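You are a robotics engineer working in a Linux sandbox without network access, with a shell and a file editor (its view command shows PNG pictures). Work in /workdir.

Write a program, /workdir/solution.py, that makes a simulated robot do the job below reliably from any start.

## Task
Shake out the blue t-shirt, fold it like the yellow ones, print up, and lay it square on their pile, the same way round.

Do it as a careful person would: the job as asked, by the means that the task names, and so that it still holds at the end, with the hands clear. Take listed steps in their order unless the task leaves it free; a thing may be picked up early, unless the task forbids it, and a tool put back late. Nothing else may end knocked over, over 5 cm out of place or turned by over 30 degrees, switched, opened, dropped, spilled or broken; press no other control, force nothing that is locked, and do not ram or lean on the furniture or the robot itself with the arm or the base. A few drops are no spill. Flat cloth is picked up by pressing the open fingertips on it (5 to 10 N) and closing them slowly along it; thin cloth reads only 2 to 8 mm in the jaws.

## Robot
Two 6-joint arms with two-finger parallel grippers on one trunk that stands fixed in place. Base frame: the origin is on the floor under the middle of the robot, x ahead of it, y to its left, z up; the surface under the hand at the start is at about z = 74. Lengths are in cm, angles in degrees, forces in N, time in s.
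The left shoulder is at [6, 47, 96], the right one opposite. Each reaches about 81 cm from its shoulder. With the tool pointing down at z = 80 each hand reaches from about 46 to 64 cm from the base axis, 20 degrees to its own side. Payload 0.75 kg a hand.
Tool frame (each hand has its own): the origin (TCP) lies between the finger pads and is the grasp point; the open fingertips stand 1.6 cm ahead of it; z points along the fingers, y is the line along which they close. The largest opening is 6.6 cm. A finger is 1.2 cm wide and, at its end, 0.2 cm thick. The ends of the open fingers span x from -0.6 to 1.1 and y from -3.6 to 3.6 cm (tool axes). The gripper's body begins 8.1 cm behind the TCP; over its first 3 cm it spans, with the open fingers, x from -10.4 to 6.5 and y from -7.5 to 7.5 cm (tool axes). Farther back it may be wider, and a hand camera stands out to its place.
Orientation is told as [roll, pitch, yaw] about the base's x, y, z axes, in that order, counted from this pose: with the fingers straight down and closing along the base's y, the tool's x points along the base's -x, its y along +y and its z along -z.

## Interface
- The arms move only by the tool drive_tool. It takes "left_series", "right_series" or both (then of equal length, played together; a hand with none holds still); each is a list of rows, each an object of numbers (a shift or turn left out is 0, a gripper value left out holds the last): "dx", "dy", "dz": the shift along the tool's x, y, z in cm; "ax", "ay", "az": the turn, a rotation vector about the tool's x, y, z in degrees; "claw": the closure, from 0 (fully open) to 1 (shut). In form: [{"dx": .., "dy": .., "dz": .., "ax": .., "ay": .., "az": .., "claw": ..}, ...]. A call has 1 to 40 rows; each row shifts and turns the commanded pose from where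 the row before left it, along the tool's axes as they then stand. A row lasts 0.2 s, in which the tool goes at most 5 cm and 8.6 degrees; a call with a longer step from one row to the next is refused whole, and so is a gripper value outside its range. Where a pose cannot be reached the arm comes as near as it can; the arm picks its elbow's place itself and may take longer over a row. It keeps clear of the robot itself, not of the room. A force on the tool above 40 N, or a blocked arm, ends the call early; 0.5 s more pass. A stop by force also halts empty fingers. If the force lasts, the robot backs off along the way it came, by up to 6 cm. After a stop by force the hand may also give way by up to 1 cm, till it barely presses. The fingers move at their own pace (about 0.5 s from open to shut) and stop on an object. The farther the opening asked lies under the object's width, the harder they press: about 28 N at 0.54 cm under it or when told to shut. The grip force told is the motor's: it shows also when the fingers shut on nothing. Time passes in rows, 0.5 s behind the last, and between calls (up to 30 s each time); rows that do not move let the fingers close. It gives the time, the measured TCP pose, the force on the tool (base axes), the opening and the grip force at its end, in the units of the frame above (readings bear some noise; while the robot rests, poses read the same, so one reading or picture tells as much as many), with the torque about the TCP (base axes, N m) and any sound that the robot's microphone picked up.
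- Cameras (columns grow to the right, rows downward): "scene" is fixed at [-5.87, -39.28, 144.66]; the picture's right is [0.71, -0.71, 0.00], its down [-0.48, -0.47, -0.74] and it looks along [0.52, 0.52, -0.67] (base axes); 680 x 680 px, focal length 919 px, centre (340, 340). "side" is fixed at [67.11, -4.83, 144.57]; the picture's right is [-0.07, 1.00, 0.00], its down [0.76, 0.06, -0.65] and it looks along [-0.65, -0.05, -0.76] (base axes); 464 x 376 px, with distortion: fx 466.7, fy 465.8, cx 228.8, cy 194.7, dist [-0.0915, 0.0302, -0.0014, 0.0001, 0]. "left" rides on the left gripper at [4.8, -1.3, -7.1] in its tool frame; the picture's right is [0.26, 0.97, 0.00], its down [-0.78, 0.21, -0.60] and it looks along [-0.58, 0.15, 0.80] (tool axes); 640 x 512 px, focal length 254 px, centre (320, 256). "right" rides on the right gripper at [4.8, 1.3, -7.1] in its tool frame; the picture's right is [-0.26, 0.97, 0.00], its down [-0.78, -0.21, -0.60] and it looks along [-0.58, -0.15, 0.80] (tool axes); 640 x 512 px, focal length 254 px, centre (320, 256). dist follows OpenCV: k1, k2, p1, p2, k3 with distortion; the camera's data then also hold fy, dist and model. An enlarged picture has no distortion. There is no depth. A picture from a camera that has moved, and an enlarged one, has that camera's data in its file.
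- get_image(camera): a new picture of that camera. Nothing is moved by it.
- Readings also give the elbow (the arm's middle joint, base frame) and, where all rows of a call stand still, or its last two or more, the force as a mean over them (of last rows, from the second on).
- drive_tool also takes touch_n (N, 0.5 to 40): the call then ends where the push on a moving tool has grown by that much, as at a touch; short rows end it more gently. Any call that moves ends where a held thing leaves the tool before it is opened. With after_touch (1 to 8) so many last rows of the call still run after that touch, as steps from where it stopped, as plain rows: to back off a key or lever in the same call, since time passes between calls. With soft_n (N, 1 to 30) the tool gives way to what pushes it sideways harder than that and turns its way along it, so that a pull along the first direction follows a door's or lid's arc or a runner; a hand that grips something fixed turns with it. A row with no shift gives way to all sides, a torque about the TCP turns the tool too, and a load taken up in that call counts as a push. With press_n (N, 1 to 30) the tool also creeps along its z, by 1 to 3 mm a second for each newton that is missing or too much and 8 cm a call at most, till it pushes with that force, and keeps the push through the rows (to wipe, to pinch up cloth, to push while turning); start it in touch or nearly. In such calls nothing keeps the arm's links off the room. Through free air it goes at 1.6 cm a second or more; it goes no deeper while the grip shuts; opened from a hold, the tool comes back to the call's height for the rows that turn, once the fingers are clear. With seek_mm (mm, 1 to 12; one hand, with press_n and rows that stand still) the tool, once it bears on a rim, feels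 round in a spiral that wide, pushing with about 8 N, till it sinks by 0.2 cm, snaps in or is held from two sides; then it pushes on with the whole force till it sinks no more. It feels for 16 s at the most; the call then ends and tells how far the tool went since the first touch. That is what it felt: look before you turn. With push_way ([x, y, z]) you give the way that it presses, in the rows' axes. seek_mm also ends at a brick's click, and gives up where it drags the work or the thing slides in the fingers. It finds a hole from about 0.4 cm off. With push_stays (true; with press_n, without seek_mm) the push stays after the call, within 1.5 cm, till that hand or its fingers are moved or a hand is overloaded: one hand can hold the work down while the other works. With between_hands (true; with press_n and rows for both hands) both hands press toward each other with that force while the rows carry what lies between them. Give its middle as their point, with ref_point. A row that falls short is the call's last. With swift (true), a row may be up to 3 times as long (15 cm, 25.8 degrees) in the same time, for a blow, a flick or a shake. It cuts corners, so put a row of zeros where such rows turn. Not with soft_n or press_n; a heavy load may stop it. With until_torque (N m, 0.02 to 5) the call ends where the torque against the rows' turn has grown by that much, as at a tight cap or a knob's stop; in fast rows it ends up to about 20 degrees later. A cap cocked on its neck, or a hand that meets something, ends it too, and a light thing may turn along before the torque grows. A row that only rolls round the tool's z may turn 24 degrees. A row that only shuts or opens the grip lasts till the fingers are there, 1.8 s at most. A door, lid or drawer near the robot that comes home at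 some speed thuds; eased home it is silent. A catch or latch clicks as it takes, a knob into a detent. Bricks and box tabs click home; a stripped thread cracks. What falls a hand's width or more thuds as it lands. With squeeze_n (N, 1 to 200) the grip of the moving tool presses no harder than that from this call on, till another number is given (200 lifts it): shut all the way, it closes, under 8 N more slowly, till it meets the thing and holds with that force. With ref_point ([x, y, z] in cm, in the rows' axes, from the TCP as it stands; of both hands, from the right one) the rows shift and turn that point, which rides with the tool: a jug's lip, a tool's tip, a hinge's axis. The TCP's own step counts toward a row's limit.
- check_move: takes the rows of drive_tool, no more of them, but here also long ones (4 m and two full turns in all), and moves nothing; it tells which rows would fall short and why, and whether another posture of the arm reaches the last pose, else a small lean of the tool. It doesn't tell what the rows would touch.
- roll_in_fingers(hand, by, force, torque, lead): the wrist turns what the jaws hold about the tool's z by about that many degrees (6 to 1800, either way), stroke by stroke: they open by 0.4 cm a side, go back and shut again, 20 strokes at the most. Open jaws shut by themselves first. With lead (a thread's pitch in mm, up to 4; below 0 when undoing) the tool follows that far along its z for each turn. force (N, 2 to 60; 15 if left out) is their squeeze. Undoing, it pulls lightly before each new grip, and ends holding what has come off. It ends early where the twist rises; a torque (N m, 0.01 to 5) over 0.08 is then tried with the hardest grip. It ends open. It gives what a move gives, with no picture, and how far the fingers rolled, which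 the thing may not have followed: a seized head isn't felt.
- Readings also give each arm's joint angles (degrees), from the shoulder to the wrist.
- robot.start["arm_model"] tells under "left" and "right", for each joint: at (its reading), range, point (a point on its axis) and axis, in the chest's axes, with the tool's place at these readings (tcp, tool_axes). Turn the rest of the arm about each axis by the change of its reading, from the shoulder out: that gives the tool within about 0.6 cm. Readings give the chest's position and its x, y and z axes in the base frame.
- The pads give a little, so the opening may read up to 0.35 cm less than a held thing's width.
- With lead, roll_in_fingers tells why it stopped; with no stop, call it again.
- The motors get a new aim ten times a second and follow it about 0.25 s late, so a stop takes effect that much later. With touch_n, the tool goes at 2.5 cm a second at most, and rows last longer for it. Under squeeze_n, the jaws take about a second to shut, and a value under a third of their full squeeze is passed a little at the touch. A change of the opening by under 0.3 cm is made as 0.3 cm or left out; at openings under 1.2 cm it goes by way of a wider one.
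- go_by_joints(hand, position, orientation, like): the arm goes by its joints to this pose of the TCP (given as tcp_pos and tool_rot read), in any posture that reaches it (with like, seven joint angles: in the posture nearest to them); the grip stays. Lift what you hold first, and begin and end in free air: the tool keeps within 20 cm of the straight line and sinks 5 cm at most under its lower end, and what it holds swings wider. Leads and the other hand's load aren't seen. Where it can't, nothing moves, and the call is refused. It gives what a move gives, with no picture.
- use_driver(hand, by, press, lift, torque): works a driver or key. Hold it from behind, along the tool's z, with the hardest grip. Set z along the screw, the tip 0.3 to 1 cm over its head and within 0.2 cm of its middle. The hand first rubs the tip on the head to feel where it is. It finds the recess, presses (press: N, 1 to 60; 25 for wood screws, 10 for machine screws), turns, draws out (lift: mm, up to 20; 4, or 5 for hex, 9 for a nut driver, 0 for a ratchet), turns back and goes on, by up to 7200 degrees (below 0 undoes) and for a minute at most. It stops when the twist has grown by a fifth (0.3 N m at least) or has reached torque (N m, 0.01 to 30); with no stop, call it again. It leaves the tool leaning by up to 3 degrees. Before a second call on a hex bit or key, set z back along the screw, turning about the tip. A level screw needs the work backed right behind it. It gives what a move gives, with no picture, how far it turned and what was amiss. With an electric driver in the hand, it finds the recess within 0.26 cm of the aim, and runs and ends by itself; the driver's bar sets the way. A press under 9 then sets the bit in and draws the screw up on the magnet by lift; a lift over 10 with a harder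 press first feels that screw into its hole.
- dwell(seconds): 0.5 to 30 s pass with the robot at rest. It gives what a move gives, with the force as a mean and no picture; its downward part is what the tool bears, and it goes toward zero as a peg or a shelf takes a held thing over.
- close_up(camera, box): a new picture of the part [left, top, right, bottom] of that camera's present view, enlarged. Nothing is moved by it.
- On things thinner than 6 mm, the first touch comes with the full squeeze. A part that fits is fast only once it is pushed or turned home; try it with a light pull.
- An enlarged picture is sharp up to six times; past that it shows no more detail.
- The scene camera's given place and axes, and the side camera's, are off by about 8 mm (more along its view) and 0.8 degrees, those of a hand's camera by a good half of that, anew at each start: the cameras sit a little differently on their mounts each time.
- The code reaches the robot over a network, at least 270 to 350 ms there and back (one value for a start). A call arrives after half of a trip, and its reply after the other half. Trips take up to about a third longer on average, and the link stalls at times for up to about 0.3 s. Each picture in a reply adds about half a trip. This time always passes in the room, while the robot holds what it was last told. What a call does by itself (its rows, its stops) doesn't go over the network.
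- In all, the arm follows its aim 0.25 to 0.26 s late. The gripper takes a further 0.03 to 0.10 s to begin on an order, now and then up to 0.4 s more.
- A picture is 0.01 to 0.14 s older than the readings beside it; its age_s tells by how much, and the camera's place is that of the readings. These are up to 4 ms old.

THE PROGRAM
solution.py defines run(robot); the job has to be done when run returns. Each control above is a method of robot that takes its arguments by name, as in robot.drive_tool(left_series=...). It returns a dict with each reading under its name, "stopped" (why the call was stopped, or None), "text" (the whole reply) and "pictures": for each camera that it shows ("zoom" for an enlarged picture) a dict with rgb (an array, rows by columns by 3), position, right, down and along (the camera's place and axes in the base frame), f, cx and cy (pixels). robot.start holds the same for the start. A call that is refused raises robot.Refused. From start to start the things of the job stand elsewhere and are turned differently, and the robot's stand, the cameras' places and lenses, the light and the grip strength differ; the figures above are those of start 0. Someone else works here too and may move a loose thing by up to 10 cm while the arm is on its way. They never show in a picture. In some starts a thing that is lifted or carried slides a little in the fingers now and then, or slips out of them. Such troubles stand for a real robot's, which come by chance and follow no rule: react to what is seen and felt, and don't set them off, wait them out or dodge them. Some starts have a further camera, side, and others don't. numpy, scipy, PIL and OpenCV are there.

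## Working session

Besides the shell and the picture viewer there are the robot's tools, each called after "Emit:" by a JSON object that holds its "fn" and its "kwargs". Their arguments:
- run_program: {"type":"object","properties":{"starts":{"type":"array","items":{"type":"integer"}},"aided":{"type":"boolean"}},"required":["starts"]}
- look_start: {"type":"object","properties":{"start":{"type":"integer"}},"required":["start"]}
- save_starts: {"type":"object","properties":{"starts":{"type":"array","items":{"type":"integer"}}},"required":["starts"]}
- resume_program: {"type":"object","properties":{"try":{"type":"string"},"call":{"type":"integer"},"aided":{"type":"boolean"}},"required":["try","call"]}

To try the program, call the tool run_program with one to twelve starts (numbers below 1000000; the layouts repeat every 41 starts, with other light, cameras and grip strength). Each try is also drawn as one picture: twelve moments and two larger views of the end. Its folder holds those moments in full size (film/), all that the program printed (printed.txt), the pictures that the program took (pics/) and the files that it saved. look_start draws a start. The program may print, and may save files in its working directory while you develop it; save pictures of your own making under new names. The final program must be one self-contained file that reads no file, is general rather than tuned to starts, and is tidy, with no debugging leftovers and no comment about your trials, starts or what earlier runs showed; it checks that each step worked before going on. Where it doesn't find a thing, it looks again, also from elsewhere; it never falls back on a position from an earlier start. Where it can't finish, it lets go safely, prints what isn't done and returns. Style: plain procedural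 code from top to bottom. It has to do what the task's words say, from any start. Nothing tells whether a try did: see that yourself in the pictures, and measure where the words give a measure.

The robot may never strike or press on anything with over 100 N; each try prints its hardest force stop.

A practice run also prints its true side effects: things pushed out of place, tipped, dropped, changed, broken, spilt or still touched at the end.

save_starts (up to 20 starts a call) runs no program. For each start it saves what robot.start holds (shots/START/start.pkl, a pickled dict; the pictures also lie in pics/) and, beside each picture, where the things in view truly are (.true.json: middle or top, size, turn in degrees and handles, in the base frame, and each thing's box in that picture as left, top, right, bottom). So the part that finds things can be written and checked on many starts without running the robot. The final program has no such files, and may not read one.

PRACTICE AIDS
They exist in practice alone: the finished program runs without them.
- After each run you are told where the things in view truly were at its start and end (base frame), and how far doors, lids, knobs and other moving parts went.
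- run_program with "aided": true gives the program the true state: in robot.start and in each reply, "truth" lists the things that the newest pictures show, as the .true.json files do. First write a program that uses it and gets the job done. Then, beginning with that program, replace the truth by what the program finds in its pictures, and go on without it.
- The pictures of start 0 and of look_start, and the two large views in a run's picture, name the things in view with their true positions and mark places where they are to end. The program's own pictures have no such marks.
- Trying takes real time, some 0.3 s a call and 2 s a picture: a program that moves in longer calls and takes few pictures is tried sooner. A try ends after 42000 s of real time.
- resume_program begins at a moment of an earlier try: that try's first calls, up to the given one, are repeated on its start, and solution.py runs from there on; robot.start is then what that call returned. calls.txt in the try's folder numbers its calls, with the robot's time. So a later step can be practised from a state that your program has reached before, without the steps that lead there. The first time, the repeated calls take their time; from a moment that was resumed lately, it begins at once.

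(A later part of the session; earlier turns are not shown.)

View /workdir/v/a.jpg

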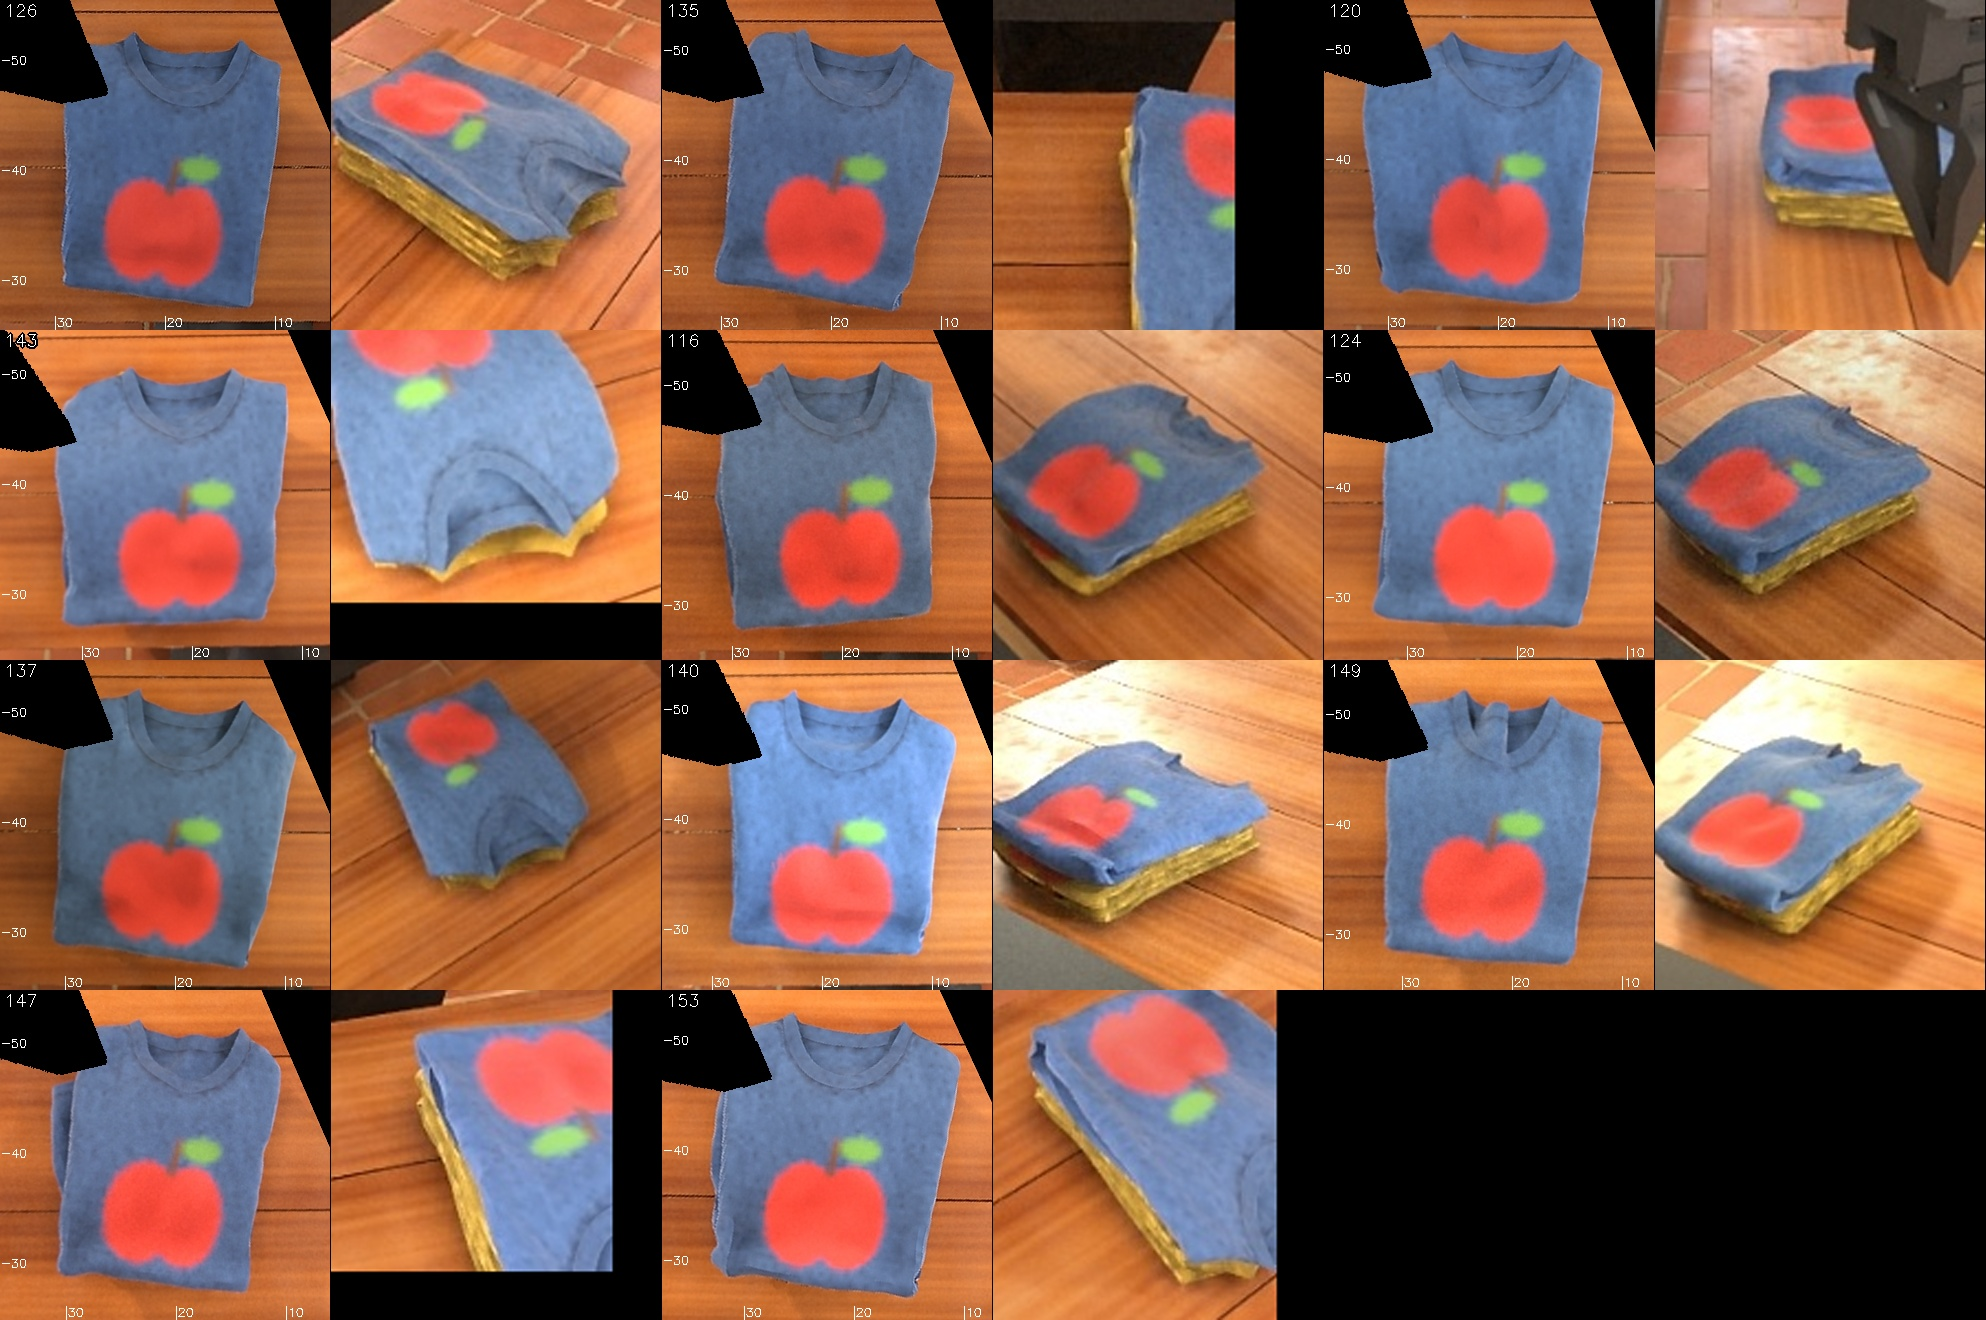

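```bash
cd /workdir; wc -l src/*.py; cat dev/build.sh; cat src/a_*.py src/b_*.py src/c_*.py
```

```text
   84 src/a_head.py
   81 src/b_arm.py
  136 src/c_move.py
   92 src/d_cal.py
  264 src/e_see.py
  141 src/f_grip.py
  180 src/g_look.py
  154 src/h_shake.py
   35 src/i_fold.py
  106 src/j_pile.py
   79 src/k_main.py
 1352 total
#!/bin/bash
# usage: build.sh experiment.py
cd /workdir; cat src/[a-y]_*.py dev/tracer.py "$@" > solution.py; python3 -m py_compile solution.py && wc -l solution.py
"""Shake out the blue t-shirt, fold it like the yellow ones and lay it on their pile."""
import re
from copy import copy
from types import SimpleNamespace

import cv2
import numpy as np
from scipy import ndimage
from scipy.spatial import cKDTree
from scipy.spatial.transform import Rotation

HANDS = ("left", "right")
SIDE = {"left": 1, "right": -1}
OTHER = {"left": "right", "right": "left"}
TABLE = 74.0
UP = np.array([0.0, 0.0, 1.0])
TOOL_DOWN = np.diag([-1.0, 1.0, -1.0])
TIP = 1.6
JAW = 6.6
HELD = 0.08

S = SimpleNamespace()


class GiveUp(Exception):
    """The job cannot be carried on."""


class Mishap(Exception):
    """A step went wrong; the job goes on from what is seen."""


# ---------------------------------------------------------------- geometry

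def norm(v):
    return float(np.linalg.norm(v))


def unit(v):
    return np.asarray(v, float) / max(norm(v), 1e-9)


def heading(degrees):
    return np.array([np.cos(np.radians(degrees)), np.sin(np.radians(degrees))])


def bearing(v):
    return float(np.degrees(np.arctan2(v[1], v[0])))


def wrap(degrees, period=360.0):
    return (degrees + period / 2) % period - period / 2


def left_of(v):
    return np.array([-v[1], v[0]])


def turned(v, degrees):
    return np.asarray(v) * heading(degrees)[0] + left_of(v) * heading(degrees)[1]


def above(xy, height):
    return np.array([xy[0], xy[1], TABLE + height])


def turn(vector):
    return Rotation.from_rotvec(vector, degrees=True).as_matrix()


def tilted(frame, way, degrees):
    """A tool frame whose fingers are swung from pointing down toward this level way."""
    return turn(degrees * unit(np.cross([way[0], way[1], 0], UP))) @ frame


def turn_between(a, b):
    """Rotation vector, in a's axes, that turns frame a into frame b."""
    return Rotation.from_matrix(a.T @ b).as_rotvec(degrees=True)


def tool_axes(roll_pitch_yaw):
    return Rotation.from_euler("xyz", roll_pitch_yaw, degrees=True).as_matrix() @ TOOL_DOWN


# ---------------------------------------------------------------- arms

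JOINTS = [0, 1, 3, 4, 5, 6]
ELBOW_SET = np.array([0, -11.3, 11.3, 0, 0, 0])
LIMITS = np.array([[-165, 165], [-98, 68.3], [28, 170], [-165, 165], [10, 119], [-166, 166]])


def read_arms(start):
    """Shoulder places and link lengths, from the arm model."""
    S.shoulder, S.links = {}, {}
    for hand in HANDS:
        model = start["arm_model"][hand]
        chain = np.array([model["point"][1], model["point"][3], model["point"][5], model["tcp"]])
        S.shoulder[hand] = chain[0] + start["chest position"]
        S.links[hand] = np.linalg.norm(np.diff(chain, axis=0), axis=1)


def joint_axes(hand, q):
    """Each joint's axis and a point on it, then the TCP and the tool's axes."""
    sign = -SIDE[hand]
    axes = np.array([[0, 0, sign], [0, 1, 0], [0, 1, 0], [0, 0, sign], [0, 1, 0], [0, 0, sign]], float)
    upper, fore, tool = S.links[hand]
    place, frame, ways, points = S.shoulder[hand], np.eye(3), [], []
    for axis, angle, length in zip(axes, q - ELBOW_SET, (0, upper, fore, 0, 0, tool)):
        ways.append(frame @ axis)
        points.append(place)
        frame = frame @ turn(axis * angle)
        place = place + length * frame[:, 2]
    return np.array(ways), np.array(points), place, frame


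def forward(hand, q):
    return joint_axes(hand, q)[2:]


def inverse(hand, place, frame):
    """Joint angles for a tool pose, elbow up; a wrist out of reach gives a straight arm."""
    upper, fore, tool = S.links[hand]
    wrist = place - tool * frame[:, 2] - S.shoulder[hand]
    swing = np.arctan2(wrist[1], wrist[0])
    bend = np.arccos(np.clip((wrist @ wrist - upper ** 2 - fore ** 2) / (2 * upper * fore), -1, 1))
    rise = (np.arctan2(wrist[2], np.hypot(wrist[0], wrist[1]))
            + np.arctan2(fore * np.sin(bend), upper + fore * np.cos(bend)))
    hinge = np.array([-np.sin(swing), np.cos(swing), 0])
    along = np.cos(rise - bend) * np.array([np.cos(swing), np.sin(swing), 0]) + np.sin(rise - bend) * UP
    pitch_axis = unit(np.cross(along, frame[:, 2]))
    twist = np.arctan2(np.cross(hinge, pitch_axis) @ along, hinge @ pitch_axis)
    pitch = np.arccos(np.clip(along @ frame[:, 2], -1, 1))
    roll = np.arctan2(np.cross(pitch_axis, frame[:, 1]) @ frame[:, 2], pitch_axis @ frame[:, 1])
    sign = -SIDE[hand]
    return np.degrees([sign * swing, np.pi / 2 - rise, bend, sign * twist, pitch, sign * roll]) + ELBOW_SET


def motor_angles(hand, place, frame):
    return inverse(hand, place + S.nudge[hand], frame) - S.offset[hand][:6]


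def reaches(hand, place, frame):
    q = motor_angles(hand, place, frame)
    return bool(np.all(q > LIMITS[:, 0]) and np.all(q < LIMITS[:, 1]))


def leaning(hand, place, frame, least=0.0):
    """The frame, leaned away from the shoulder by as little as it takes to reach the place."""
    for lean in np.arange(least, 100.0, 1.5):
        leaned = tilted(frame, place - S.shoulder[hand], lean)
        if reaches(hand, place, leaned):
            return leaned
    return None


def read_joints(hand, reading=None):
    """Joint angles that give exactly the pose that was read."""
    reading = reading or S.reading
    return inverse(hand, np.array(reading[hand + "_tcp_pos"]), tool_axes(reading[hand + "_tool_rot"]))


def true_pose(hand):
    return forward(hand, read_joints(hand) + S.offset[hand][:6])


# ---------------------------------------------------------------- moving

SAG = 1.5


def pose(place=None, frame=None, gap=None):
    """What a hand is to reach: TCP, tool axes and opening. What is left out stays."""
    return place, frame, gap


def rows_for(legs):
    """Cut legs into steps of one row each. A leg holds a pose for one or both hands, and may
    give the least number of rows ("rows") and the longest step ("step")."""
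    now, steps = dict(S.goal), []
    for leg in legs:
        ends = {hand: tuple(old if new is None else new for old, new in zip(now[hand], leg.get(hand, pose())))
                for hand in HANDS}
        step, count = leg.get("step", 4.6), leg.get("rows", 1)
        turns = {hand: turn_between(now[hand][1], ends[hand][1]) for hand in HANDS}
        joints = {hand: [inverse(hand, *end[hand][:2]) for end in (now, ends)] for hand in HANDS}
        rolls = {hand: abs(joints[hand][1][5] - joints[hand][0][5]) for hand in HANDS}
        for hand in HANDS:
            angle = max(norm(turns[hand]), 0.8 * rolls[hand] * (rolls[hand] > 100))
            count = max(count, int(np.ceil(max(norm(ends[hand][0] - now[hand][0]) / step, angle / (1.7 * max(step, 4.6))))))
        for share in np.arange(1, count + 1) / count:
            steps.append({})
            for hand in HANDS:
                place = now[hand][0] + share * (ends[hand][0] - now[hand][0])
                frame = now[hand][1] @ turn(share * turns[hand])
                if max(norm(turns[hand]), rolls[hand]) > 100:
                    first, last = joints[hand]
                    frame = forward(hand, first + share * (last - first))[1]
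                if not reaches(hand, place, frame):
                    frame = leaning(hand, place, frame)
                    if frame is None:
                        raise Mishap("the %s hand cannot reach %s" % (hand, place.round()))
                steps[-1][hand] = (place, frame, now[hand][2] + share * (ends[hand][2] - now[hand][2]))
        now = dict(steps[-1])
    return steps


def motor_rows(steps, limit):
    """The rows that drive_tool takes, each with its goal, the command that it leads to and the steps done by then."""
    aim, rows = dict(S.aim), []
    for number, step in enumerate(steps):
        ends = {hand: forward(hand, motor_angles(hand, *step[hand][:2])) for hand in HANDS}
        parts = int(np.ceil(max(max(norm(ends[hand][0] - aim[hand][0]) / 4.98,
                                    norm(turn_between(aim[hand][1], ends[hand][1])) / 8.58, 1e-6)
                                for hand in HANDS) / limit))
        for left in range(parts, 0, -1):
            row = {}
            for hand in HANDS:
                place, frame = aim[hand]
                shift, twist = (ends[hand][0] - place) / left, turn_between(frame, ends[hand][1]) / left
                values = [*(frame.T @ shift), *twist, np.clip(1 - step[hand][2] / JAW, 0, 1)]
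                row[hand] = dict(zip(("dx", "dy", "dz", "ax", "ay", "az", "claw"), np.round(values, 5).tolist()))
                aim[hand] = (place + shift, frame @ turn(twist))
            rows.append(SimpleNamespace(values=row, goal=step, aim=dict(aim), done=number + (left == 1)))
    return rows


def move(*legs, swift=False):
    """Play the legs. Raises Mishap if an arm is stopped or a hand loses the cloth."""
    hands = [hand for hand in HANDS if any(hand in leg for leg in legs)]
    steps = rows_for(legs)
    for _ in range(8):
        rows = motor_rows(steps, 3 if swift else 1)[:40]
        series = {hand + "_series": [row.values[hand] for row in rows] for hand in hands}
        S.reading = S.robot.drive_tool(**series, swift=swift)
        stop = S.reading["stopped"] or ""
        stop_row = re.search(r"row (\d+).*left the tool", stop)
        last = rows[int(stop_row.group(1)) - 1] if stop_row else rows[-1]
        astray = not stop and any(norm(true_pose(hand)[0] + SAG * UP - last.goal[hand][0]) > 5.0 for hand in hands)
        for hand in hands:
            S.goal[hand], S.aim[hand] = last.goal[hand], last.aim[hand]
            S.adrift[hand] |= bool(stop or astray or "out of reach" in S.reading["text"])
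            if stop or astray:
                S.goal[hand], S.aim[hand] = (*true_pose(hand), last.goal[hand][2]), forward(hand, read_joints(hand))
        trace("move", len(rows), S.reading["text"][:400] * astray, reading=True)
        if any(width(hand) < HELD for hand in S.holding):
            raise Mishap("the cloth slipped out")
        if astray or stop and not stop_row:
            raise Mishap(stop or "an arm fell short")
        steps = steps[max(last.done - bool(stop), 0):]
        if not steps:
            return
    raise Mishap("the arms keep stopping")


def anchor(hand):
    """Go to the present goal by joints, so that the command is known exactly again."""
    S.nudge[hand], S.adrift[hand] = np.zeros(3), False
    goal = rows_for([{hand: pose()}])[-1][hand]
    aim = forward(hand, motor_angles(hand, *goal[:2]))
    angles = Rotation.from_matrix(aim[1] @ TOOL_DOWN).as_euler("xyz", degrees=True)
    S.reading = S.robot.go_by_joints(hand=hand, position=aim[0].tolist(), orientation=angles.tolist(),
                                     like=list(S.reading[hand + "_joint angles"]))
    S.goal[hand], S.aim[hand] = goal, aim
    trace("anchor", hand, reading=True)


def trim(hands):
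    """Add to the command what the soft joints have left the hands short of, sideways."""
    for hand in hands:
        short = (S.goal[hand][0] - true_pose(hand)[0]) * [1, 1, 0]
        S.nudge[hand] = np.clip(S.nudge[hand] + 0.8 * short, -1.2, 1.2)


def width(hand):
    return S.reading[hand + "_grip_width"]


def snap(hand):
    view = as_view(hand, S.robot.get_image(camera=hand)["pictures"][hand], S.reading)
    trace("snap", hand, view=view)
    return view


def wake(robot):
    S.robot, S.reading = robot, robot.start
    read_arms(robot.start)
    S.offset = {hand: np.zeros(len(OFFSET_SPREAD)) for hand in HANDS}
    S.goal = {hand: (*true_pose(hand), JAW) for hand in HANDS}
    S.aim = {hand: S.goal[hand][:2] for hand in HANDS}
    S.nudge = {hand: np.zeros(3) for hand in HANDS}
    S.adrift = {hand: True for hand in HANDS}
    S.holding, S.released, S.laid = {}, [], None
    S.pile, S.home, S.load, S.askew = None, None, 0.0, 0.0


def upright(hand, place, yaw, lean=0.0):
    """An open hand at this place, as nearly upright as it can be; yaw is told for the left hand."""
    place = np.array(place, float)
    return pose(place, leaning(hand, place, tool_axes([0, 0, yaw * SIDE[hand]]), lean), JAW)
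```

```bash
cd /workdir; cat src/d_*.py src/e_*.py src/f_*.py
```

```text
# ---------------------------------------------------------------- cameras

OFFSET_SPREAD = np.array([1.2, 0.5, 0.5, 2.5, 2.0, 2.5, 0.4, 0.4, 0.4, 0.35, 0.35, 0.35])


def as_view(hand, picture, reading):
    """A hand's picture with its camera's place in the tool's axes and the joint angles."""
    place, frame = np.array(reading[hand + "_tcp_pos"]), tool_axes(reading[hand + "_tool_rot"])
    u, _, v = np.linalg.svd(np.array([picture["right"], picture["down"], picture["along"]]).T)
    return SimpleNamespace(hand=hand, rgb=picture["rgb"], q=read_joints(hand, reading), f=picture["f"],
                           centre=np.array([picture["cx"], picture["cy"]]) - 0.5,
                           mount=frame.T @ (picture["position"] - place), mount_axes=frame.T @ u @ v)


def camera_pose(view, offset=None):
    offset = S.offset[view.hand] if offset is None else offset
    place, frame = forward(view.hand, view.q + offset[:6])
    return place + frame @ (view.mount + offset[9:]), frame @ turn(offset[6:9]) @ view.mount_axes


def find_fingers(views):
    """Pixels that stay dark in all of a hand's views are its own open fingers."""
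    brightest = np.max([cv2.blur(v.rgb.astype(np.float32), (3, 3)).max(2) for v in views], axis=0)
    dark = cv2.morphologyEx((brightest < 0.62 * np.median(brightest[:150])).astype(np.uint8),
                            cv2.MORPH_OPEN, np.ones((3, 3)))
    labels = ndimage.label(dark)[0]
    rim = np.r_[labels[-1], labels[250:, 0], labels[250:, -1]]
    return cv2.dilate(np.isin(labels, rim[rim > 0]).astype(np.uint8), np.ones((9, 9))) > 0


def match_views(views):
    """Pairs of rays to the same feature: the views' numbers and the rays in the cameras' axes."""
    sift, found = cv2.SIFT_create(contrastThreshold=0.015), []
    for view in views:
        gray = cv2.cvtColor(np.ascontiguousarray(view.rgb), cv2.COLOR_RGB2GRAY)
        keys, marks = sift.detectAndCompute(gray, (~S.fingers[view.hand]).astype(np.uint8))
        pixels = np.array([key.pt for key in keys]) - 0.25
        found.append(((pixels - view.centre) / view.f, np.sqrt(marks / marks.sum(1)[:, None])))
    pairs = []
    for i, (spots_i, marks_i) in enumerate(found):
        for j, (spots_j, marks_j) in enumerate(found[:i]):
            unlike = 2 - 2 * marks_i @ marks_j.T
            best, second = np.partition(unlike, 1, axis=1)[:, :2].T
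            partner = unlike.argmin(1)
            sure = (best < 0.55 * second) & (unlike.argmin(0)[partner] == np.arange(len(partner)))
            a, b = spots_i[sure], spots_j[partner[sure]]
            if len(a) < 12:
                continue
            agree = cv2.findEssentialMat(a, b, np.eye(3), cv2.RANSAC, 0.999, 1.0 / views[i].f)[1]
            if agree is not None and agree.sum() >= 10:
                pairs += [(i, j, *unit([*p, 1]), *unit([*r, 1])) for p, r, ok in zip(a, b, agree) if ok]
    pairs = np.array(pairs).reshape(-1, 8)
    return pairs[:, 0].astype(int), pairs[:, 1].astype(int), pairs[:, 2:5], pairs[:, 5:]


def calibrate(views):
    """Fit the joints' zero errors and the cameras' mounts, so that matched rays meet, and
    those that meet near the table's top meet on it. Returns whether the fit is good."""
    S.fingers = {hand: find_fingers([v for v in views if v.hand == hand]) for hand in HANDS}
    first, second, rays_a, rays_b = match_views(views)

    def misses(x):
        offsets = dict(zip(HANDS, x.reshape(2, -1) * OFFSET_SPREAD))
        places, frames = map(np.array, zip(*[camera_pose(v, offsets[v.hand]) for v in views]))
        a = np.einsum("nij,nj->ni", frames[first], rays_a)
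        b = np.einsum("nij,nj->ni", frames[second], rays_b)
        span = places[first] - places[second]
        across_a, across_b = np.cross(span, a), np.cross(span, b)
        skew = (across_a * b).sum(1) / np.sqrt((across_a ** 2 + across_b ** 2).sum(1) + 1e-9)
        crossing = np.cross(a, b)
        sine = np.linalg.norm(crossing, axis=1) + 1e-9
        depth = -(across_b * crossing).sum(1) / sine ** 2
        return skew * views[0].f, places[first] + depth[:, None] * a, sine

    x = np.zeros(2 * len(OFFSET_SPREAD))
    for tolerance in (12.0, 12.0, 4.0, 4.0, 1.5, 1.5, 0.6, 0.6, 0.6, 0.6):
        skew, points, sine = misses(x)
        on_table = ((sine > 0.2) & (np.abs(points[:, 2] - TABLE) < 1.0) & (tolerance < 1)
                    & (np.abs(points[:, 0] - 60) < 35) & (np.abs(points[:, 1]) < 50))
        errors = []
        for nudge in np.vstack([0 * x, 1e-3 * np.eye(len(x))]):
            skew, points, _ = misses(x + nudge)
            errors.append(np.r_[skew, 1.5 * (points[on_table, 2] - TABLE)])
        error, slope = errors[0], (np.array(errors[1:]) - errors[0]).T / 1e-3
        weighed = slope.T / (1 + (error / tolerance) ** 2) / 0.6 ** 2
        x -= np.linalg.solve(weighed @ slope + np.eye(len(x)), weighed @ error + x)
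    S.offset = dict(zip(HANDS, x.reshape(2, -1) * OFFSET_SPREAD))
    fits = np.abs(misses(x)[0]) < 0.7
    trace("calibration", len(first), fits.mean(), on_table.sum(), np.median(points[on_table, 2]), S.offset)
    return fits.sum() > 300 and fits.mean() > 0.6


# ---------------------------------------------------------------- seeing

SCALE = 5
ORIGIN = np.array([8.0, -70.0])
GRID = ORIGIN + np.stack(np.mgrid[:85 * SCALE, :135 * SCALE], axis=-1) / SCALE
UNSEEN, BLUE, YELLOW, RED, GREEN, WOOD = range(6)
BODY_WIDTH, SHIRT_LENGTH, PRINT_PLACE = 32.0, 43.5, 25.4


def disc(radius):
    size = 2 * int(round(radius * SCALE)) + 1
    return cv2.getStructuringElement(cv2.MORPH_ELLIPSE, (size, size))


def grown(mask, by):
    return cv2.morphologyEx(mask.astype(np.uint8), cv2.MORPH_DILATE if by > 0 else cv2.MORPH_ERODE, disc(abs(by))) > 0


def area(mask):
    return mask.sum() / SCALE ** 2


def largest(mask):
    labels, count = ndimage.label(mask)
    return labels == 1 + np.bincount(labels.ravel())[1:].argmax() if count else mask


def value_at(chart, points):
    return ndimage.map_coordinates(chart.astype(np.float32), np.moveaxis((points - ORIGIN) * SCALE, -1, 0), order=1)


def colours(view):
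    """Each pixel's colour class. Grey and dark pixels may be the robot itself, and tell nothing.
    Where red is overexposed, green and blue decide."""
    r, g, b = np.moveaxis(cv2.GaussianBlur(view.rgb.astype(np.float32) + 1, (0, 0), 0.7), 2, 0)
    cold, fresh = (b - r) / (b + r), (g - r) / (g + r)
    blue = cv2.morphologyEx(((cold > 0.1) & (b - r > 12)).astype(np.uint8), cv2.MORPH_OPEN, np.ones((2, 2)))
    blue = (cv2.dilate(blue, np.ones((3, 3))) > 0) & (cold > -0.1)
    warm = (cold < -0.42) & (r > 60) | (cold < -0.2) & (r > 140)
    hue = fresh - 0.48 * cold
    hue -= np.median(hue[warm & (np.abs(hue) < 0.05)]) if (warm & (np.abs(hue) < 0.05)).any() else 0.0
    yellow = warm & np.where(r < 250, (hue > 0.06) & (cold < -0.3), (hue > 0.06) & (b < np.where(g > 190, 0.52, 0.43) * g))
    green = (fresh > 0.04) & (cold < -0.08) & (g > 80)
    red = warm & ((hue < -0.085) | (r > 250) & (g < 200) & (g - b < 48))
    return np.select([S.fingers[view.hand], blue, green, red, yellow, warm],
                     [UNSEEN, BLUE, GREEN, RED, YELLOW, WOOD], UNSEEN).astype(np.uint8)


def from_above(view, picture, height):
    """A picture as it falls on the level plane at this height over the table."""
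    place, axes = camera_pose(view)
    rays = ((GRID - place[:2]) @ axes[:2] + (TABLE + height - place[2]) * axes[2]).astype(np.float32)
    pixels = (view.f * rays[..., :2] / np.maximum(rays[..., 2:], 1e-3) + view.centre).astype(np.float32)
    return cv2.remap(picture, np.clip(pixels, -9, 9999), None, cv2.INTER_NEAREST)


def classes_at(view, height):
    if not hasattr(view, "classes"):
        view.classes = colours(view)
    return from_above(view, view.classes, height)


def slant(view):
    """By how many degrees the view of each place is off the vertical."""
    place = camera_pose(view)[0]
    return np.degrees(np.arctan2(np.linalg.norm(GRID - place[:2], axis=2), place[2] - TABLE))


def hull_of(mask):
    corners = cv2.convexHull(cv2.findNonZero(mask.astype(np.uint8)))
    return cv2.fillConvexPoly(np.zeros(mask.shape, np.uint8), corners, 1) > 0


def blue_with_print(chart):
    """The blue cloth in one view, with the print that it carries."""
    cloth = grown(grown(chart == BLUE, -0.2), 0.2)
    labels = ndimage.label(grown(grown(chart == RED, -0.4), 0.6) | (chart == GREEN))[0]
    for label in np.unique(labels[grown(cloth, 0.6)]):
        rim = chart[grown(labels == label, 0.8) & (labels != label)]
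        if label and (rim == BLUE).sum() > max(0.25 * (rim != UNSEEN).sum(), (rim == YELLOW).sum()):
            cloth |= grown(labels == label, -0.2)
    return ndimage.binary_fill_holes(grown(grown(cloth, 0.6), -0.6))


def steepest(views, seen, leeway):
    """For each view, the places that it shows about as steeply as the best view does."""
    slants = np.where(seen, [slant(view) for view in views], 999.0)
    return slants < np.minimum(slants.min(0) + leeway, 70.0)


def find_shirt(views, height):
    """The blue shirt as the steepest views agree on it, or None."""
    charts = np.array([classes_at(view, height) for view in views])
    cloths = np.array([blue_with_print(chart) for chart in charts])
    counts = steepest(views, cloths | (charts != UNSEEN), 9.0)
    cloth = (counts & cloths).any(0) & ~(counts & ~cloths).any(0)
    cloth = ndimage.binary_fill_holes(largest(grown(grown(cloth, -0.4), 0.4)))
    ink = grown(grown(cloth & (counts & (charts == RED)).any(0), -0.4), 0.4)
    return shape_of(cloth, ink) if area(cloth) > 80 else None


def outline(mask):
    """The mask's border as points a quarter of a centimetre apart, anticlockwise."""
    border = max(cv2.findContours(mask.astype(np.uint8), cv2.RETR_EXTERNAL, cv2.CHAIN_APPROX_NONE)[0], key=len)
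    points = ndimage.gaussian_filter1d(ORIGIN + border[::-1, 0, ::-1] / SCALE, 1.0, axis=0, mode="wrap")
    if (points[:, 0] * np.roll(points[:, 1], -1) - points[:, 1] * np.roll(points[:, 0], -1)).sum() < 0:
        points = points[::-1]
    way = np.r_[0, np.cumsum(np.linalg.norm(np.diff(points, axis=0), axis=1))]
    return np.stack([np.interp(np.arange(0, way[-1], 0.25), way, column) for column in points.T], axis=1)


def shape_of(mask, ink):
    """A mask with its outline, the outline's normals and how much of a disc round each point is cloth."""
    points, kernel = outline(mask), disc(3.0).astype(np.float32)
    tangents = np.roll(points, -3, axis=0) - np.roll(points, 3, axis=0)
    normals = tangents[:, ::-1] * [1, -1] / (np.linalg.norm(tangents, axis=1, keepdims=True) + 1e-9)
    shares = value_at(cv2.filter2D(mask.astype(np.float32), -1, kernel / kernel.sum()), points)
    return SimpleNamespace(mask=mask, ink=ink, points=points, normals=normals, middle=GRID[mask].mean(0),
                           shares=ndimage.gaussian_filter1d(shares, 1.0, mode="wrap"))


def corner_at(shape, index):
    """A point of the outline with the way out of the cloth."""
    place, cloth = shape.points[index], GRID[shape.mask]
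    out = unit(place - cloth[np.linalg.norm(cloth - place, axis=1) < 3.0].mean(0))
    return SimpleNamespace(place=place, out=out, share=shape.shares[index], index=index)


def find_corners(shape):
    sharpest = shape.shares == ndimage.minimum_filter1d(shape.shares, 21, mode="wrap")
    return [corner_at(shape, index) for index in np.flatnonzero(sharpest & (shape.shares < 0.44))]


def straight_edge(shape, out, among):
    """The longest straight stretch of the outline that faces about this way, or None."""
    best = np.zeros(len(shape.points), bool)
    for angle in bearing(out) + np.arange(-25, 26):
        facing, depth = among & (shape.normals @ heading(angle) > 0.75), shape.points @ heading(angle)
        lines = facing & (np.abs(depth - depth[facing][::3, None]) < 0.4)
        if len(lines) and lines.sum(1).max() > best.sum():
            best = lines[lines.sum(1).argmax()]
    if best.sum() < 12:
        return None
    middle = shape.points[best].mean(0)
    normal = np.linalg.svd(shape.points[best] - middle, full_matrices=False)[2][1]
    return SimpleNamespace(middle=middle, out=normal * np.sign(normal @ out))


def find_hem(shape):
    """The end of the shirt that fits the lower part of a flat body, or None: its middle, the way to the collar
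    and its corners, left and right as seen from above."""
    def summed(cloth, wide, long, before):
        return cv2.boxFilter(cloth, -1, (2 * wide, 2 * long), anchor=(wide, 2 * before), normalize=False,
                             borderType=cv2.BORDER_CONSTANT)

    steps, fits = np.arange(-45, 45, 0.5), []
    for angle in range(0, 360, 3):
        up = heading(angle)
        places = shape.middle + steps[:, None, None] * up + steps[None, :, None] * left_of(up)
        cloth = value_at(shape.mask, places) / 4
        for wide in (28, 30, 32):
            misfit = wide * 13 - 2 * summed(cloth, wide, 13, 0) + summed(cloth, wide + 8, 17, 4)
            fits.append((float(misfit.min()), wide, angle, *places.reshape(-1, 2)[misfit.argmin()]))
    misfit, wide, angle, *middle = min(fits)
    trace("hem", misfit, angle, np.array(middle))
    if misfit > 31 or area(shape.mask) < 700:
        return None
    up, corners = heading(angle), []
    for out in (left_of(up), -left_of(up)):
        near = np.linalg.norm(shape.points - middle - out * wide / 2, axis=1) < 8.0
        corners.append(corner_at(shape, int((shape.points @ unit(out - up) - 6.0 * shape.shares + 99 * near).argmax())))
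    return SimpleNamespace(middle=np.array(middle), up=up, corners=corners)


def lie_of(shirt):
    """How the shirt lies, if it is smooth and print up with its hem near the robot, else None: the hem's middle,
    the ways to the collar and to the left, its length and the sides that are not yet folded."""
    lower = shirt.points[:, 0] < shirt.points[:, 0].min() + 23
    edges = {hand: straight_edge(shirt, heading(90 * SIDE[hand]), lower) for hand in HANDS}
    end = straight_edge(shirt, heading(180), lower)
    if not (all(edges.values()) and end and area(shirt.ink) > 50):
        return None
    ink = GRID[shirt.ink].mean(0)
    halves = {hand: (edge.middle - ink) @ edge.out for hand, edge in edges.items()}
    spread = [hand for hand in HANDS if abs(halves[hand] - BODY_WIDTH / 2) < 2.0]
    up = unit(-end.out - sum(SIDE[hand] * left_of(edges[hand].out) for hand in spread or HANDS))
    hem = ink + ((end.middle - ink) @ up) * up
    length = ((shirt.points - hem) @ up).max()
    folded = [hand for hand in HANDS if 5.0 < halves[hand] < 10.5
              and (SIDE[hand] * (shirt.points - hem) @ left_of(up)).max() < halves[hand] + 5.5]
    trace("lie", hem, bearing(up), "halves", np.array(list(halves.values())), "length", length, "ink", norm(ink - hem), spread, folded)
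    if (len(spread + folded) < 2 or abs(norm(ink - hem) - PRINT_PLACE) > 2.5
            or abs(length - SHIRT_LENGTH) > (1.6 if len(spread) == 2 else 3.5)):
        return None
    return SimpleNamespace(hem=hem, up=up, across=left_of(up), length=length, spread=spread)


def ends_of(shirt, point, way):
    """Where a line enters the shirt and where it leaves it."""
    points = point + np.arange(-50, 50, 0.2)[:, None] * way
    return points[value_at(shirt.mask, points) > 0.5][[0, -1]]


def has_moved(shirt, views):
    """Whether these views show bare table where the shirt was, or a shirt that was spread beyond its outline."""
    charts = np.array([np.where(slant(view) < 55, classes_at(view, 0.3), UNSEEN) for view in views])
    bare, covered = area((charts == WOOD) & grown(shirt.mask, -1.0)), area((charts == BLUE) & ~grown(shirt.mask, 1.5))
    trace("moved", bare, covered)
    return bare > 6 or covered > 10 and lie_of(shirt) is not None


def yellow_at(views, height):
    """The yellow shirts' outline at this height and the print within it."""
    charts = np.array([classes_at(view, height) for view in views])
    counts = steepest(views, charts != UNSEEN, 18.0)
    yellow = largest(grown(grown((counts & (charts == YELLOW)).sum(0) > 0.6 * counts.sum(0), -0.4), 0.4))
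    if area(yellow) < 150:
        return yellow, yellow & False
    return hull_of(yellow), hull_of(yellow) & ((counts & (charts == RED)).sum(0) > 0.5 * counts.sum(0))


def box_of(mask, about):
    """The rectangle round a mask: its middle, its size and that of its axes which is nearest to `about`."""
    points = GRID[mask]

    def bounds(angle, rest):
        return np.percentile(points @ np.array([heading(angle), heading(angle + 90)]).T, [rest, 100 - rest], axis=0)

    angle = min(bearing(about) + np.arange(-45, 45, 0.5), key=lambda angle: np.diff(bounds(angle, 1.0), axis=0).prod())
    up, (low, high) = heading(angle), bounds(angle, 0.4)
    axes = np.array([up, left_of(up)])
    return SimpleNamespace(middle=(low + high) / 2 @ axes, up=up, length=high[0] - low[0] + 0.3,
                           width=high[1] - low[1] + 0.3)


def pile_height(views):
    """The height at which the views agree best on the yellow shirts' print, or None."""
    mask, ink = yellow_at(views, 4.0)
    if area(ink) < 10:
        return None
    heights, spread = np.arange(1.5, 9.0, 0.5), []
    for height in heights:
        charts = np.array([classes_at(view, height)[grown(ink, 3.0) & grown(mask, -2.0)] for view in views])
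        spread.append(((charts == RED).sum(0) * (charts == YELLOW).sum(0)).sum())
    return float(heights[np.argmin(spread)])


def find_pile(views, height):
    """The pile's middle, the way its collars point and its size, or None."""
    mask, ink = yellow_at(views, height - 0.8)
    if area(mask) < 150 or area(ink) < 10 and not S.pile:
        return None
    pile = box_of(mask, S.pile.up if area(ink) < 10 else GRID[mask].mean(0) - GRID[ink].mean(0))
    pile.height = height
    return pile


def find_clutter(views):
    """Where red things other than the shirts lie on the table."""
    charts = np.array([classes_at(view, 2.0) for view in views])
    shirts = grown(((charts == BLUE) | (charts == YELLOW)).sum(0) > 0.4 * (charts != UNSEEN).sum(0), 2.0)
    red = ((charts == RED).sum(0) >= 2) & ((charts == RED).sum(0) > (charts == WOOD).sum(0))
    red &= ~ndimage.binary_fill_holes(shirts) & (GRID[..., 0] > 24) & (GRID[..., 1] > -56) & (GRID[..., 1] < 0)
    return grown(grown(grown(red, 1.6), -2.0), 1.2)


# ---------------------------------------------------------------- gripping

BODY = np.array([[x, y * side, z] for side in (-1, 1) for x, y, z in
                 [(3.5, 7.5, -8.1), (-3.5, 7.5, -8.1), (6.5, 3.0, -6.0), (-10.4, 3.0, -8.1), (0.0, 6.5, -4.0),
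                  (0.0, 3.5, -4.0), (-7.0, 3.0, -8.1), (4.0, 4.0, -22.0), (-4.0, 4.0, -22.0)]])
STAND_FRONT, STAND_TOP = 18.0, 84.0
PRESS = 0.5


def outside(box, points):
    """How far points lie outside a rectangle."""
    offsets = np.abs((np.asarray(points) - box.middle) @ np.array([box.up, left_of(box.up)]).T)
    return (offsets - [box.length / 2, box.width / 2]).max(-1)


def corners_of(box):
    return np.array([box.middle + (a * box.length * box.up + b * box.width * left_of(box.up)) / 2
                     for a in (-1, 1) for b in (-1, 1)])


def floor_at(spot):
    """The height at which fingertips come to bear on cloth at this spot."""
    return S.pile.height + 0.8 if outside(S.pile, spot) < 0 else 0.0


def body_clear(place, frame, pile=None):
    """Whether the gripper's body keeps off the table, the pile and the robot's own stand."""
    points, pile = place + BODY @ frame.T, pile or S.pile
    floor = TABLE + np.where(outside(pile, points[:, :2]) < 1.5, pile.height + S.load + 0.8, 1.5)
    return bool(np.all(points[:, 2] > np.where(points[:, 0] < STAND_FRONT + 1.0, STAND_TOP + 1.5, floor)))


def fingers_clear(place, frame, gap):
    points = place + np.array([[x, side * (gap / 2 + out), z] for side in (-1, 1) for x in (-0.6, 1.1)
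                               for out, z in ((0.3, TIP), (1.2, -1.5))]) @ frame.T
    return bool(np.all((outside(S.pile, points[:, :2]) > 0.8) | (points[:, 2] > TABLE + S.pile.height)))


def grips_on(hand, spot, way, slack, gap, swing=0.0, to=()):
    """The grips on this spot that close about along `way` with both fingertips level, and that
    leave the wrist free to turn by `swing` on its way `to` further places."""
    outward, grips = [bearing(np.subtract(place, S.shoulder[hand][:2])) for place in (spot, *to)], []
    for off in range(-slack, slack + 1, 10):
        for yaw in (bearing(way) + off - 90, bearing(way) + off + 90):
            roll = wrap(yaw - outward[0])
            strain = max([abs(roll)] + [abs(roll + swing + outward[0] - later) for later in outward[1:]])
            for lean in range(-42, 43, 3) if strain < 146 else ():
                frame = tool_axes([0, lean, yaw])
                place = above(spot, floor_at(spot)) - TIP * frame[:, 2]
                if (body_clear(place, frame) and fingers_clear(place, frame, gap) and reaches(hand, place, frame)
                        and reaches(hand, place + 6 * UP, frame)):
                    grips.append(SimpleNamespace(spot=spot, way=turned(way, off), yaw=yaw, frame=frame, gap=gap,
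                                                 cost=abs(lean) + 0.6 * abs(off) + 0.1 * strain))
    return grips


def plan_grips(wishes, slack, gap, swing=0.0, to=None):
    """The easiest grips for both hands that keep them apart, or None. Each hand's wishes are
    spots with a way to close along, the best first."""
    options = [next(filter(None, (grips_on(hand, spot, way, slack, gap, swing, to[hand] if to else ())
                                  for spot, way in wishes[hand])), None) for hand in HANDS]
    if None in options:
        return None
    between = np.r_[options[0][0].spot - options[1][0].spot, 0]
    bulges = [[(-side * (BODY - [0, 0, TIP]) @ grip.frame.T @ unit(between)).max() for grip in grips]
              for side, grips in zip((1, -1), options)]
    costs = np.add.outer(*[[grip.cost for grip in grips] for grips in options])
    costs[np.add.outer(*bulges) > norm(between) - 3.5] = np.inf
    best = np.unravel_index(costs.argmin(), costs.shape)
    return {hand: grips[index] for hand, grips, index in zip(HANDS, options, best)} if costs[best] < np.inf else None


def tips_at(hand, place, frame, gap=None, strict=True):
    """The pose that has the middle between the fingertips at this place, leaning if it must."""
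    for lean in sorted(np.arange(-30, 100.0, 1.5), key=abs):
        leaned = tilted(frame, place - S.shoulder[hand], lean)
        if reaches(hand, place - TIP * leaned[:, 2], leaned):
            return pose(place - TIP * leaned[:, 2], leaned, gap)
    if strict:
        raise Mishap("the %s hand cannot reach %s" % (hand, place.round()))
    return None


def holding_at(places, swing=0.0, trail=(0.0, 0.0), tuck=(0.0, 0.0), **more):
    """A leg that takes the held spots to these places, the hands turned by `swing` since the grip. Hands that are
    near each other keep their lean. The fingers trail by the vector `trail` and point farther inward by `tuck`,
    left and right, which keeps the hanging sides of the cloth from opening. Both are in degrees."""
    leg, near = {}, norm(np.subtract(places["left"], places["right"])) < 25
    for hand, grip in S.holding.items():
        frame = turn(swing * UP) @ (grip.frame if near else tool_axes([0, 0, grip.yaw]))
        frame = tilted(frame, places[OTHER[hand]] - places[hand], tuck[HANDS.index(hand)])
        for rise in np.arange(0, 4.1, 0.5):
            leg[hand] = tips_at(hand, places[hand] + rise * UP, tilted(frame, trail, norm(trail)), strict=rise == 4)
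            if leg[hand] and body_clear(*leg[hand][:2]):
                break
    return leg | more


def pinch(shirt, grips, edge=False):
    """Press the open fingertips on the cloth and close them slowly. At an edge, the inner finger
    keeps its place while the outer one closes along the table."""
    middle = np.mean([grip.spot for grip in grips.values()], axis=0)

    def leg(height, shut=0.0, apart=0.0, **more):
        poses = {}
        for hand, grip in grips.items():
            spot = grip.spot - edge * shut * grip.gap / 2 * grip.way
            spot = spot + max(0.0, apart - norm(grip.spot - middle)) * unit(grip.spot - middle)
            poses[hand] = tips_at(hand, above(spot, floor_at(grip.spot) + height), grip.frame, grip.gap * (1 - shut))
        return poses | more

    trace("pinch", [(g.spot.round(1), round(g.yaw), round(np.degrees(np.arccos(min(1, -g.frame[2, 2]))))) for g in grips.values()])
    move(leg(18.0, apart=15.0), leg(10.0))
    if len(grips) == 2 and has_moved(shirt, [snap(hand) for hand in grips]):
        raise Mishap("the shirt has been moved")
    move(leg(3.5))
    trim(grips)
    move(leg(0.7), leg(-PRESS), leg(-PRESS))
    move(leg(0.1 - PRESS, 1.0, rows=4 if edge else 6), leg(0.3 - PRESS, 1.0))
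    S.holding = {hand: grip for hand, grip in grips.items() if width(hand) > HELD}
    if len(S.holding) < len(grips):
        raise Mishap("the pinch missed")


def let_go(way=(0.0, 0.0)):
    """Open the hands that are shut, draw them off the cloth along this way and lift them clear."""
    hands, S.holding = [hand for hand in HANDS if S.goal[hand][2] < JAW], {}
    if not hands:
        return
    way, places = np.r_[way, 0], {hand: S.goal[hand][0] for hand in HANDS}
    between = (places["left"] - places["right"]) * [1, 1, 0]
    apart = unit(between) * (norm(between) < 25)
    S.released = [places[hand][:2] for hand in hands]
    move({hand: pose(places[hand] + 0.4 * UP + 0.4 * way, None, 3.0) for hand in hands} | {"rows": 2},
         {hand: pose(places[hand] + 1.5 * UP + 1.2 * way) for hand in hands} | {"rows": 2},
         {hand: pose(places[hand] + 5 * UP + 2.0 * way + 0.5 * SIDE[hand] * apart) for hand in hands},
         {hand: pose(np.r_[(places[hand] + 6 * SIDE[hand] * apart)[:2], max(places[hand][2] + 5, 97.0)], None, JAW)
          for hand in hands})
    S.nudge = {hand: np.zeros(3) for hand in HANDS}
```

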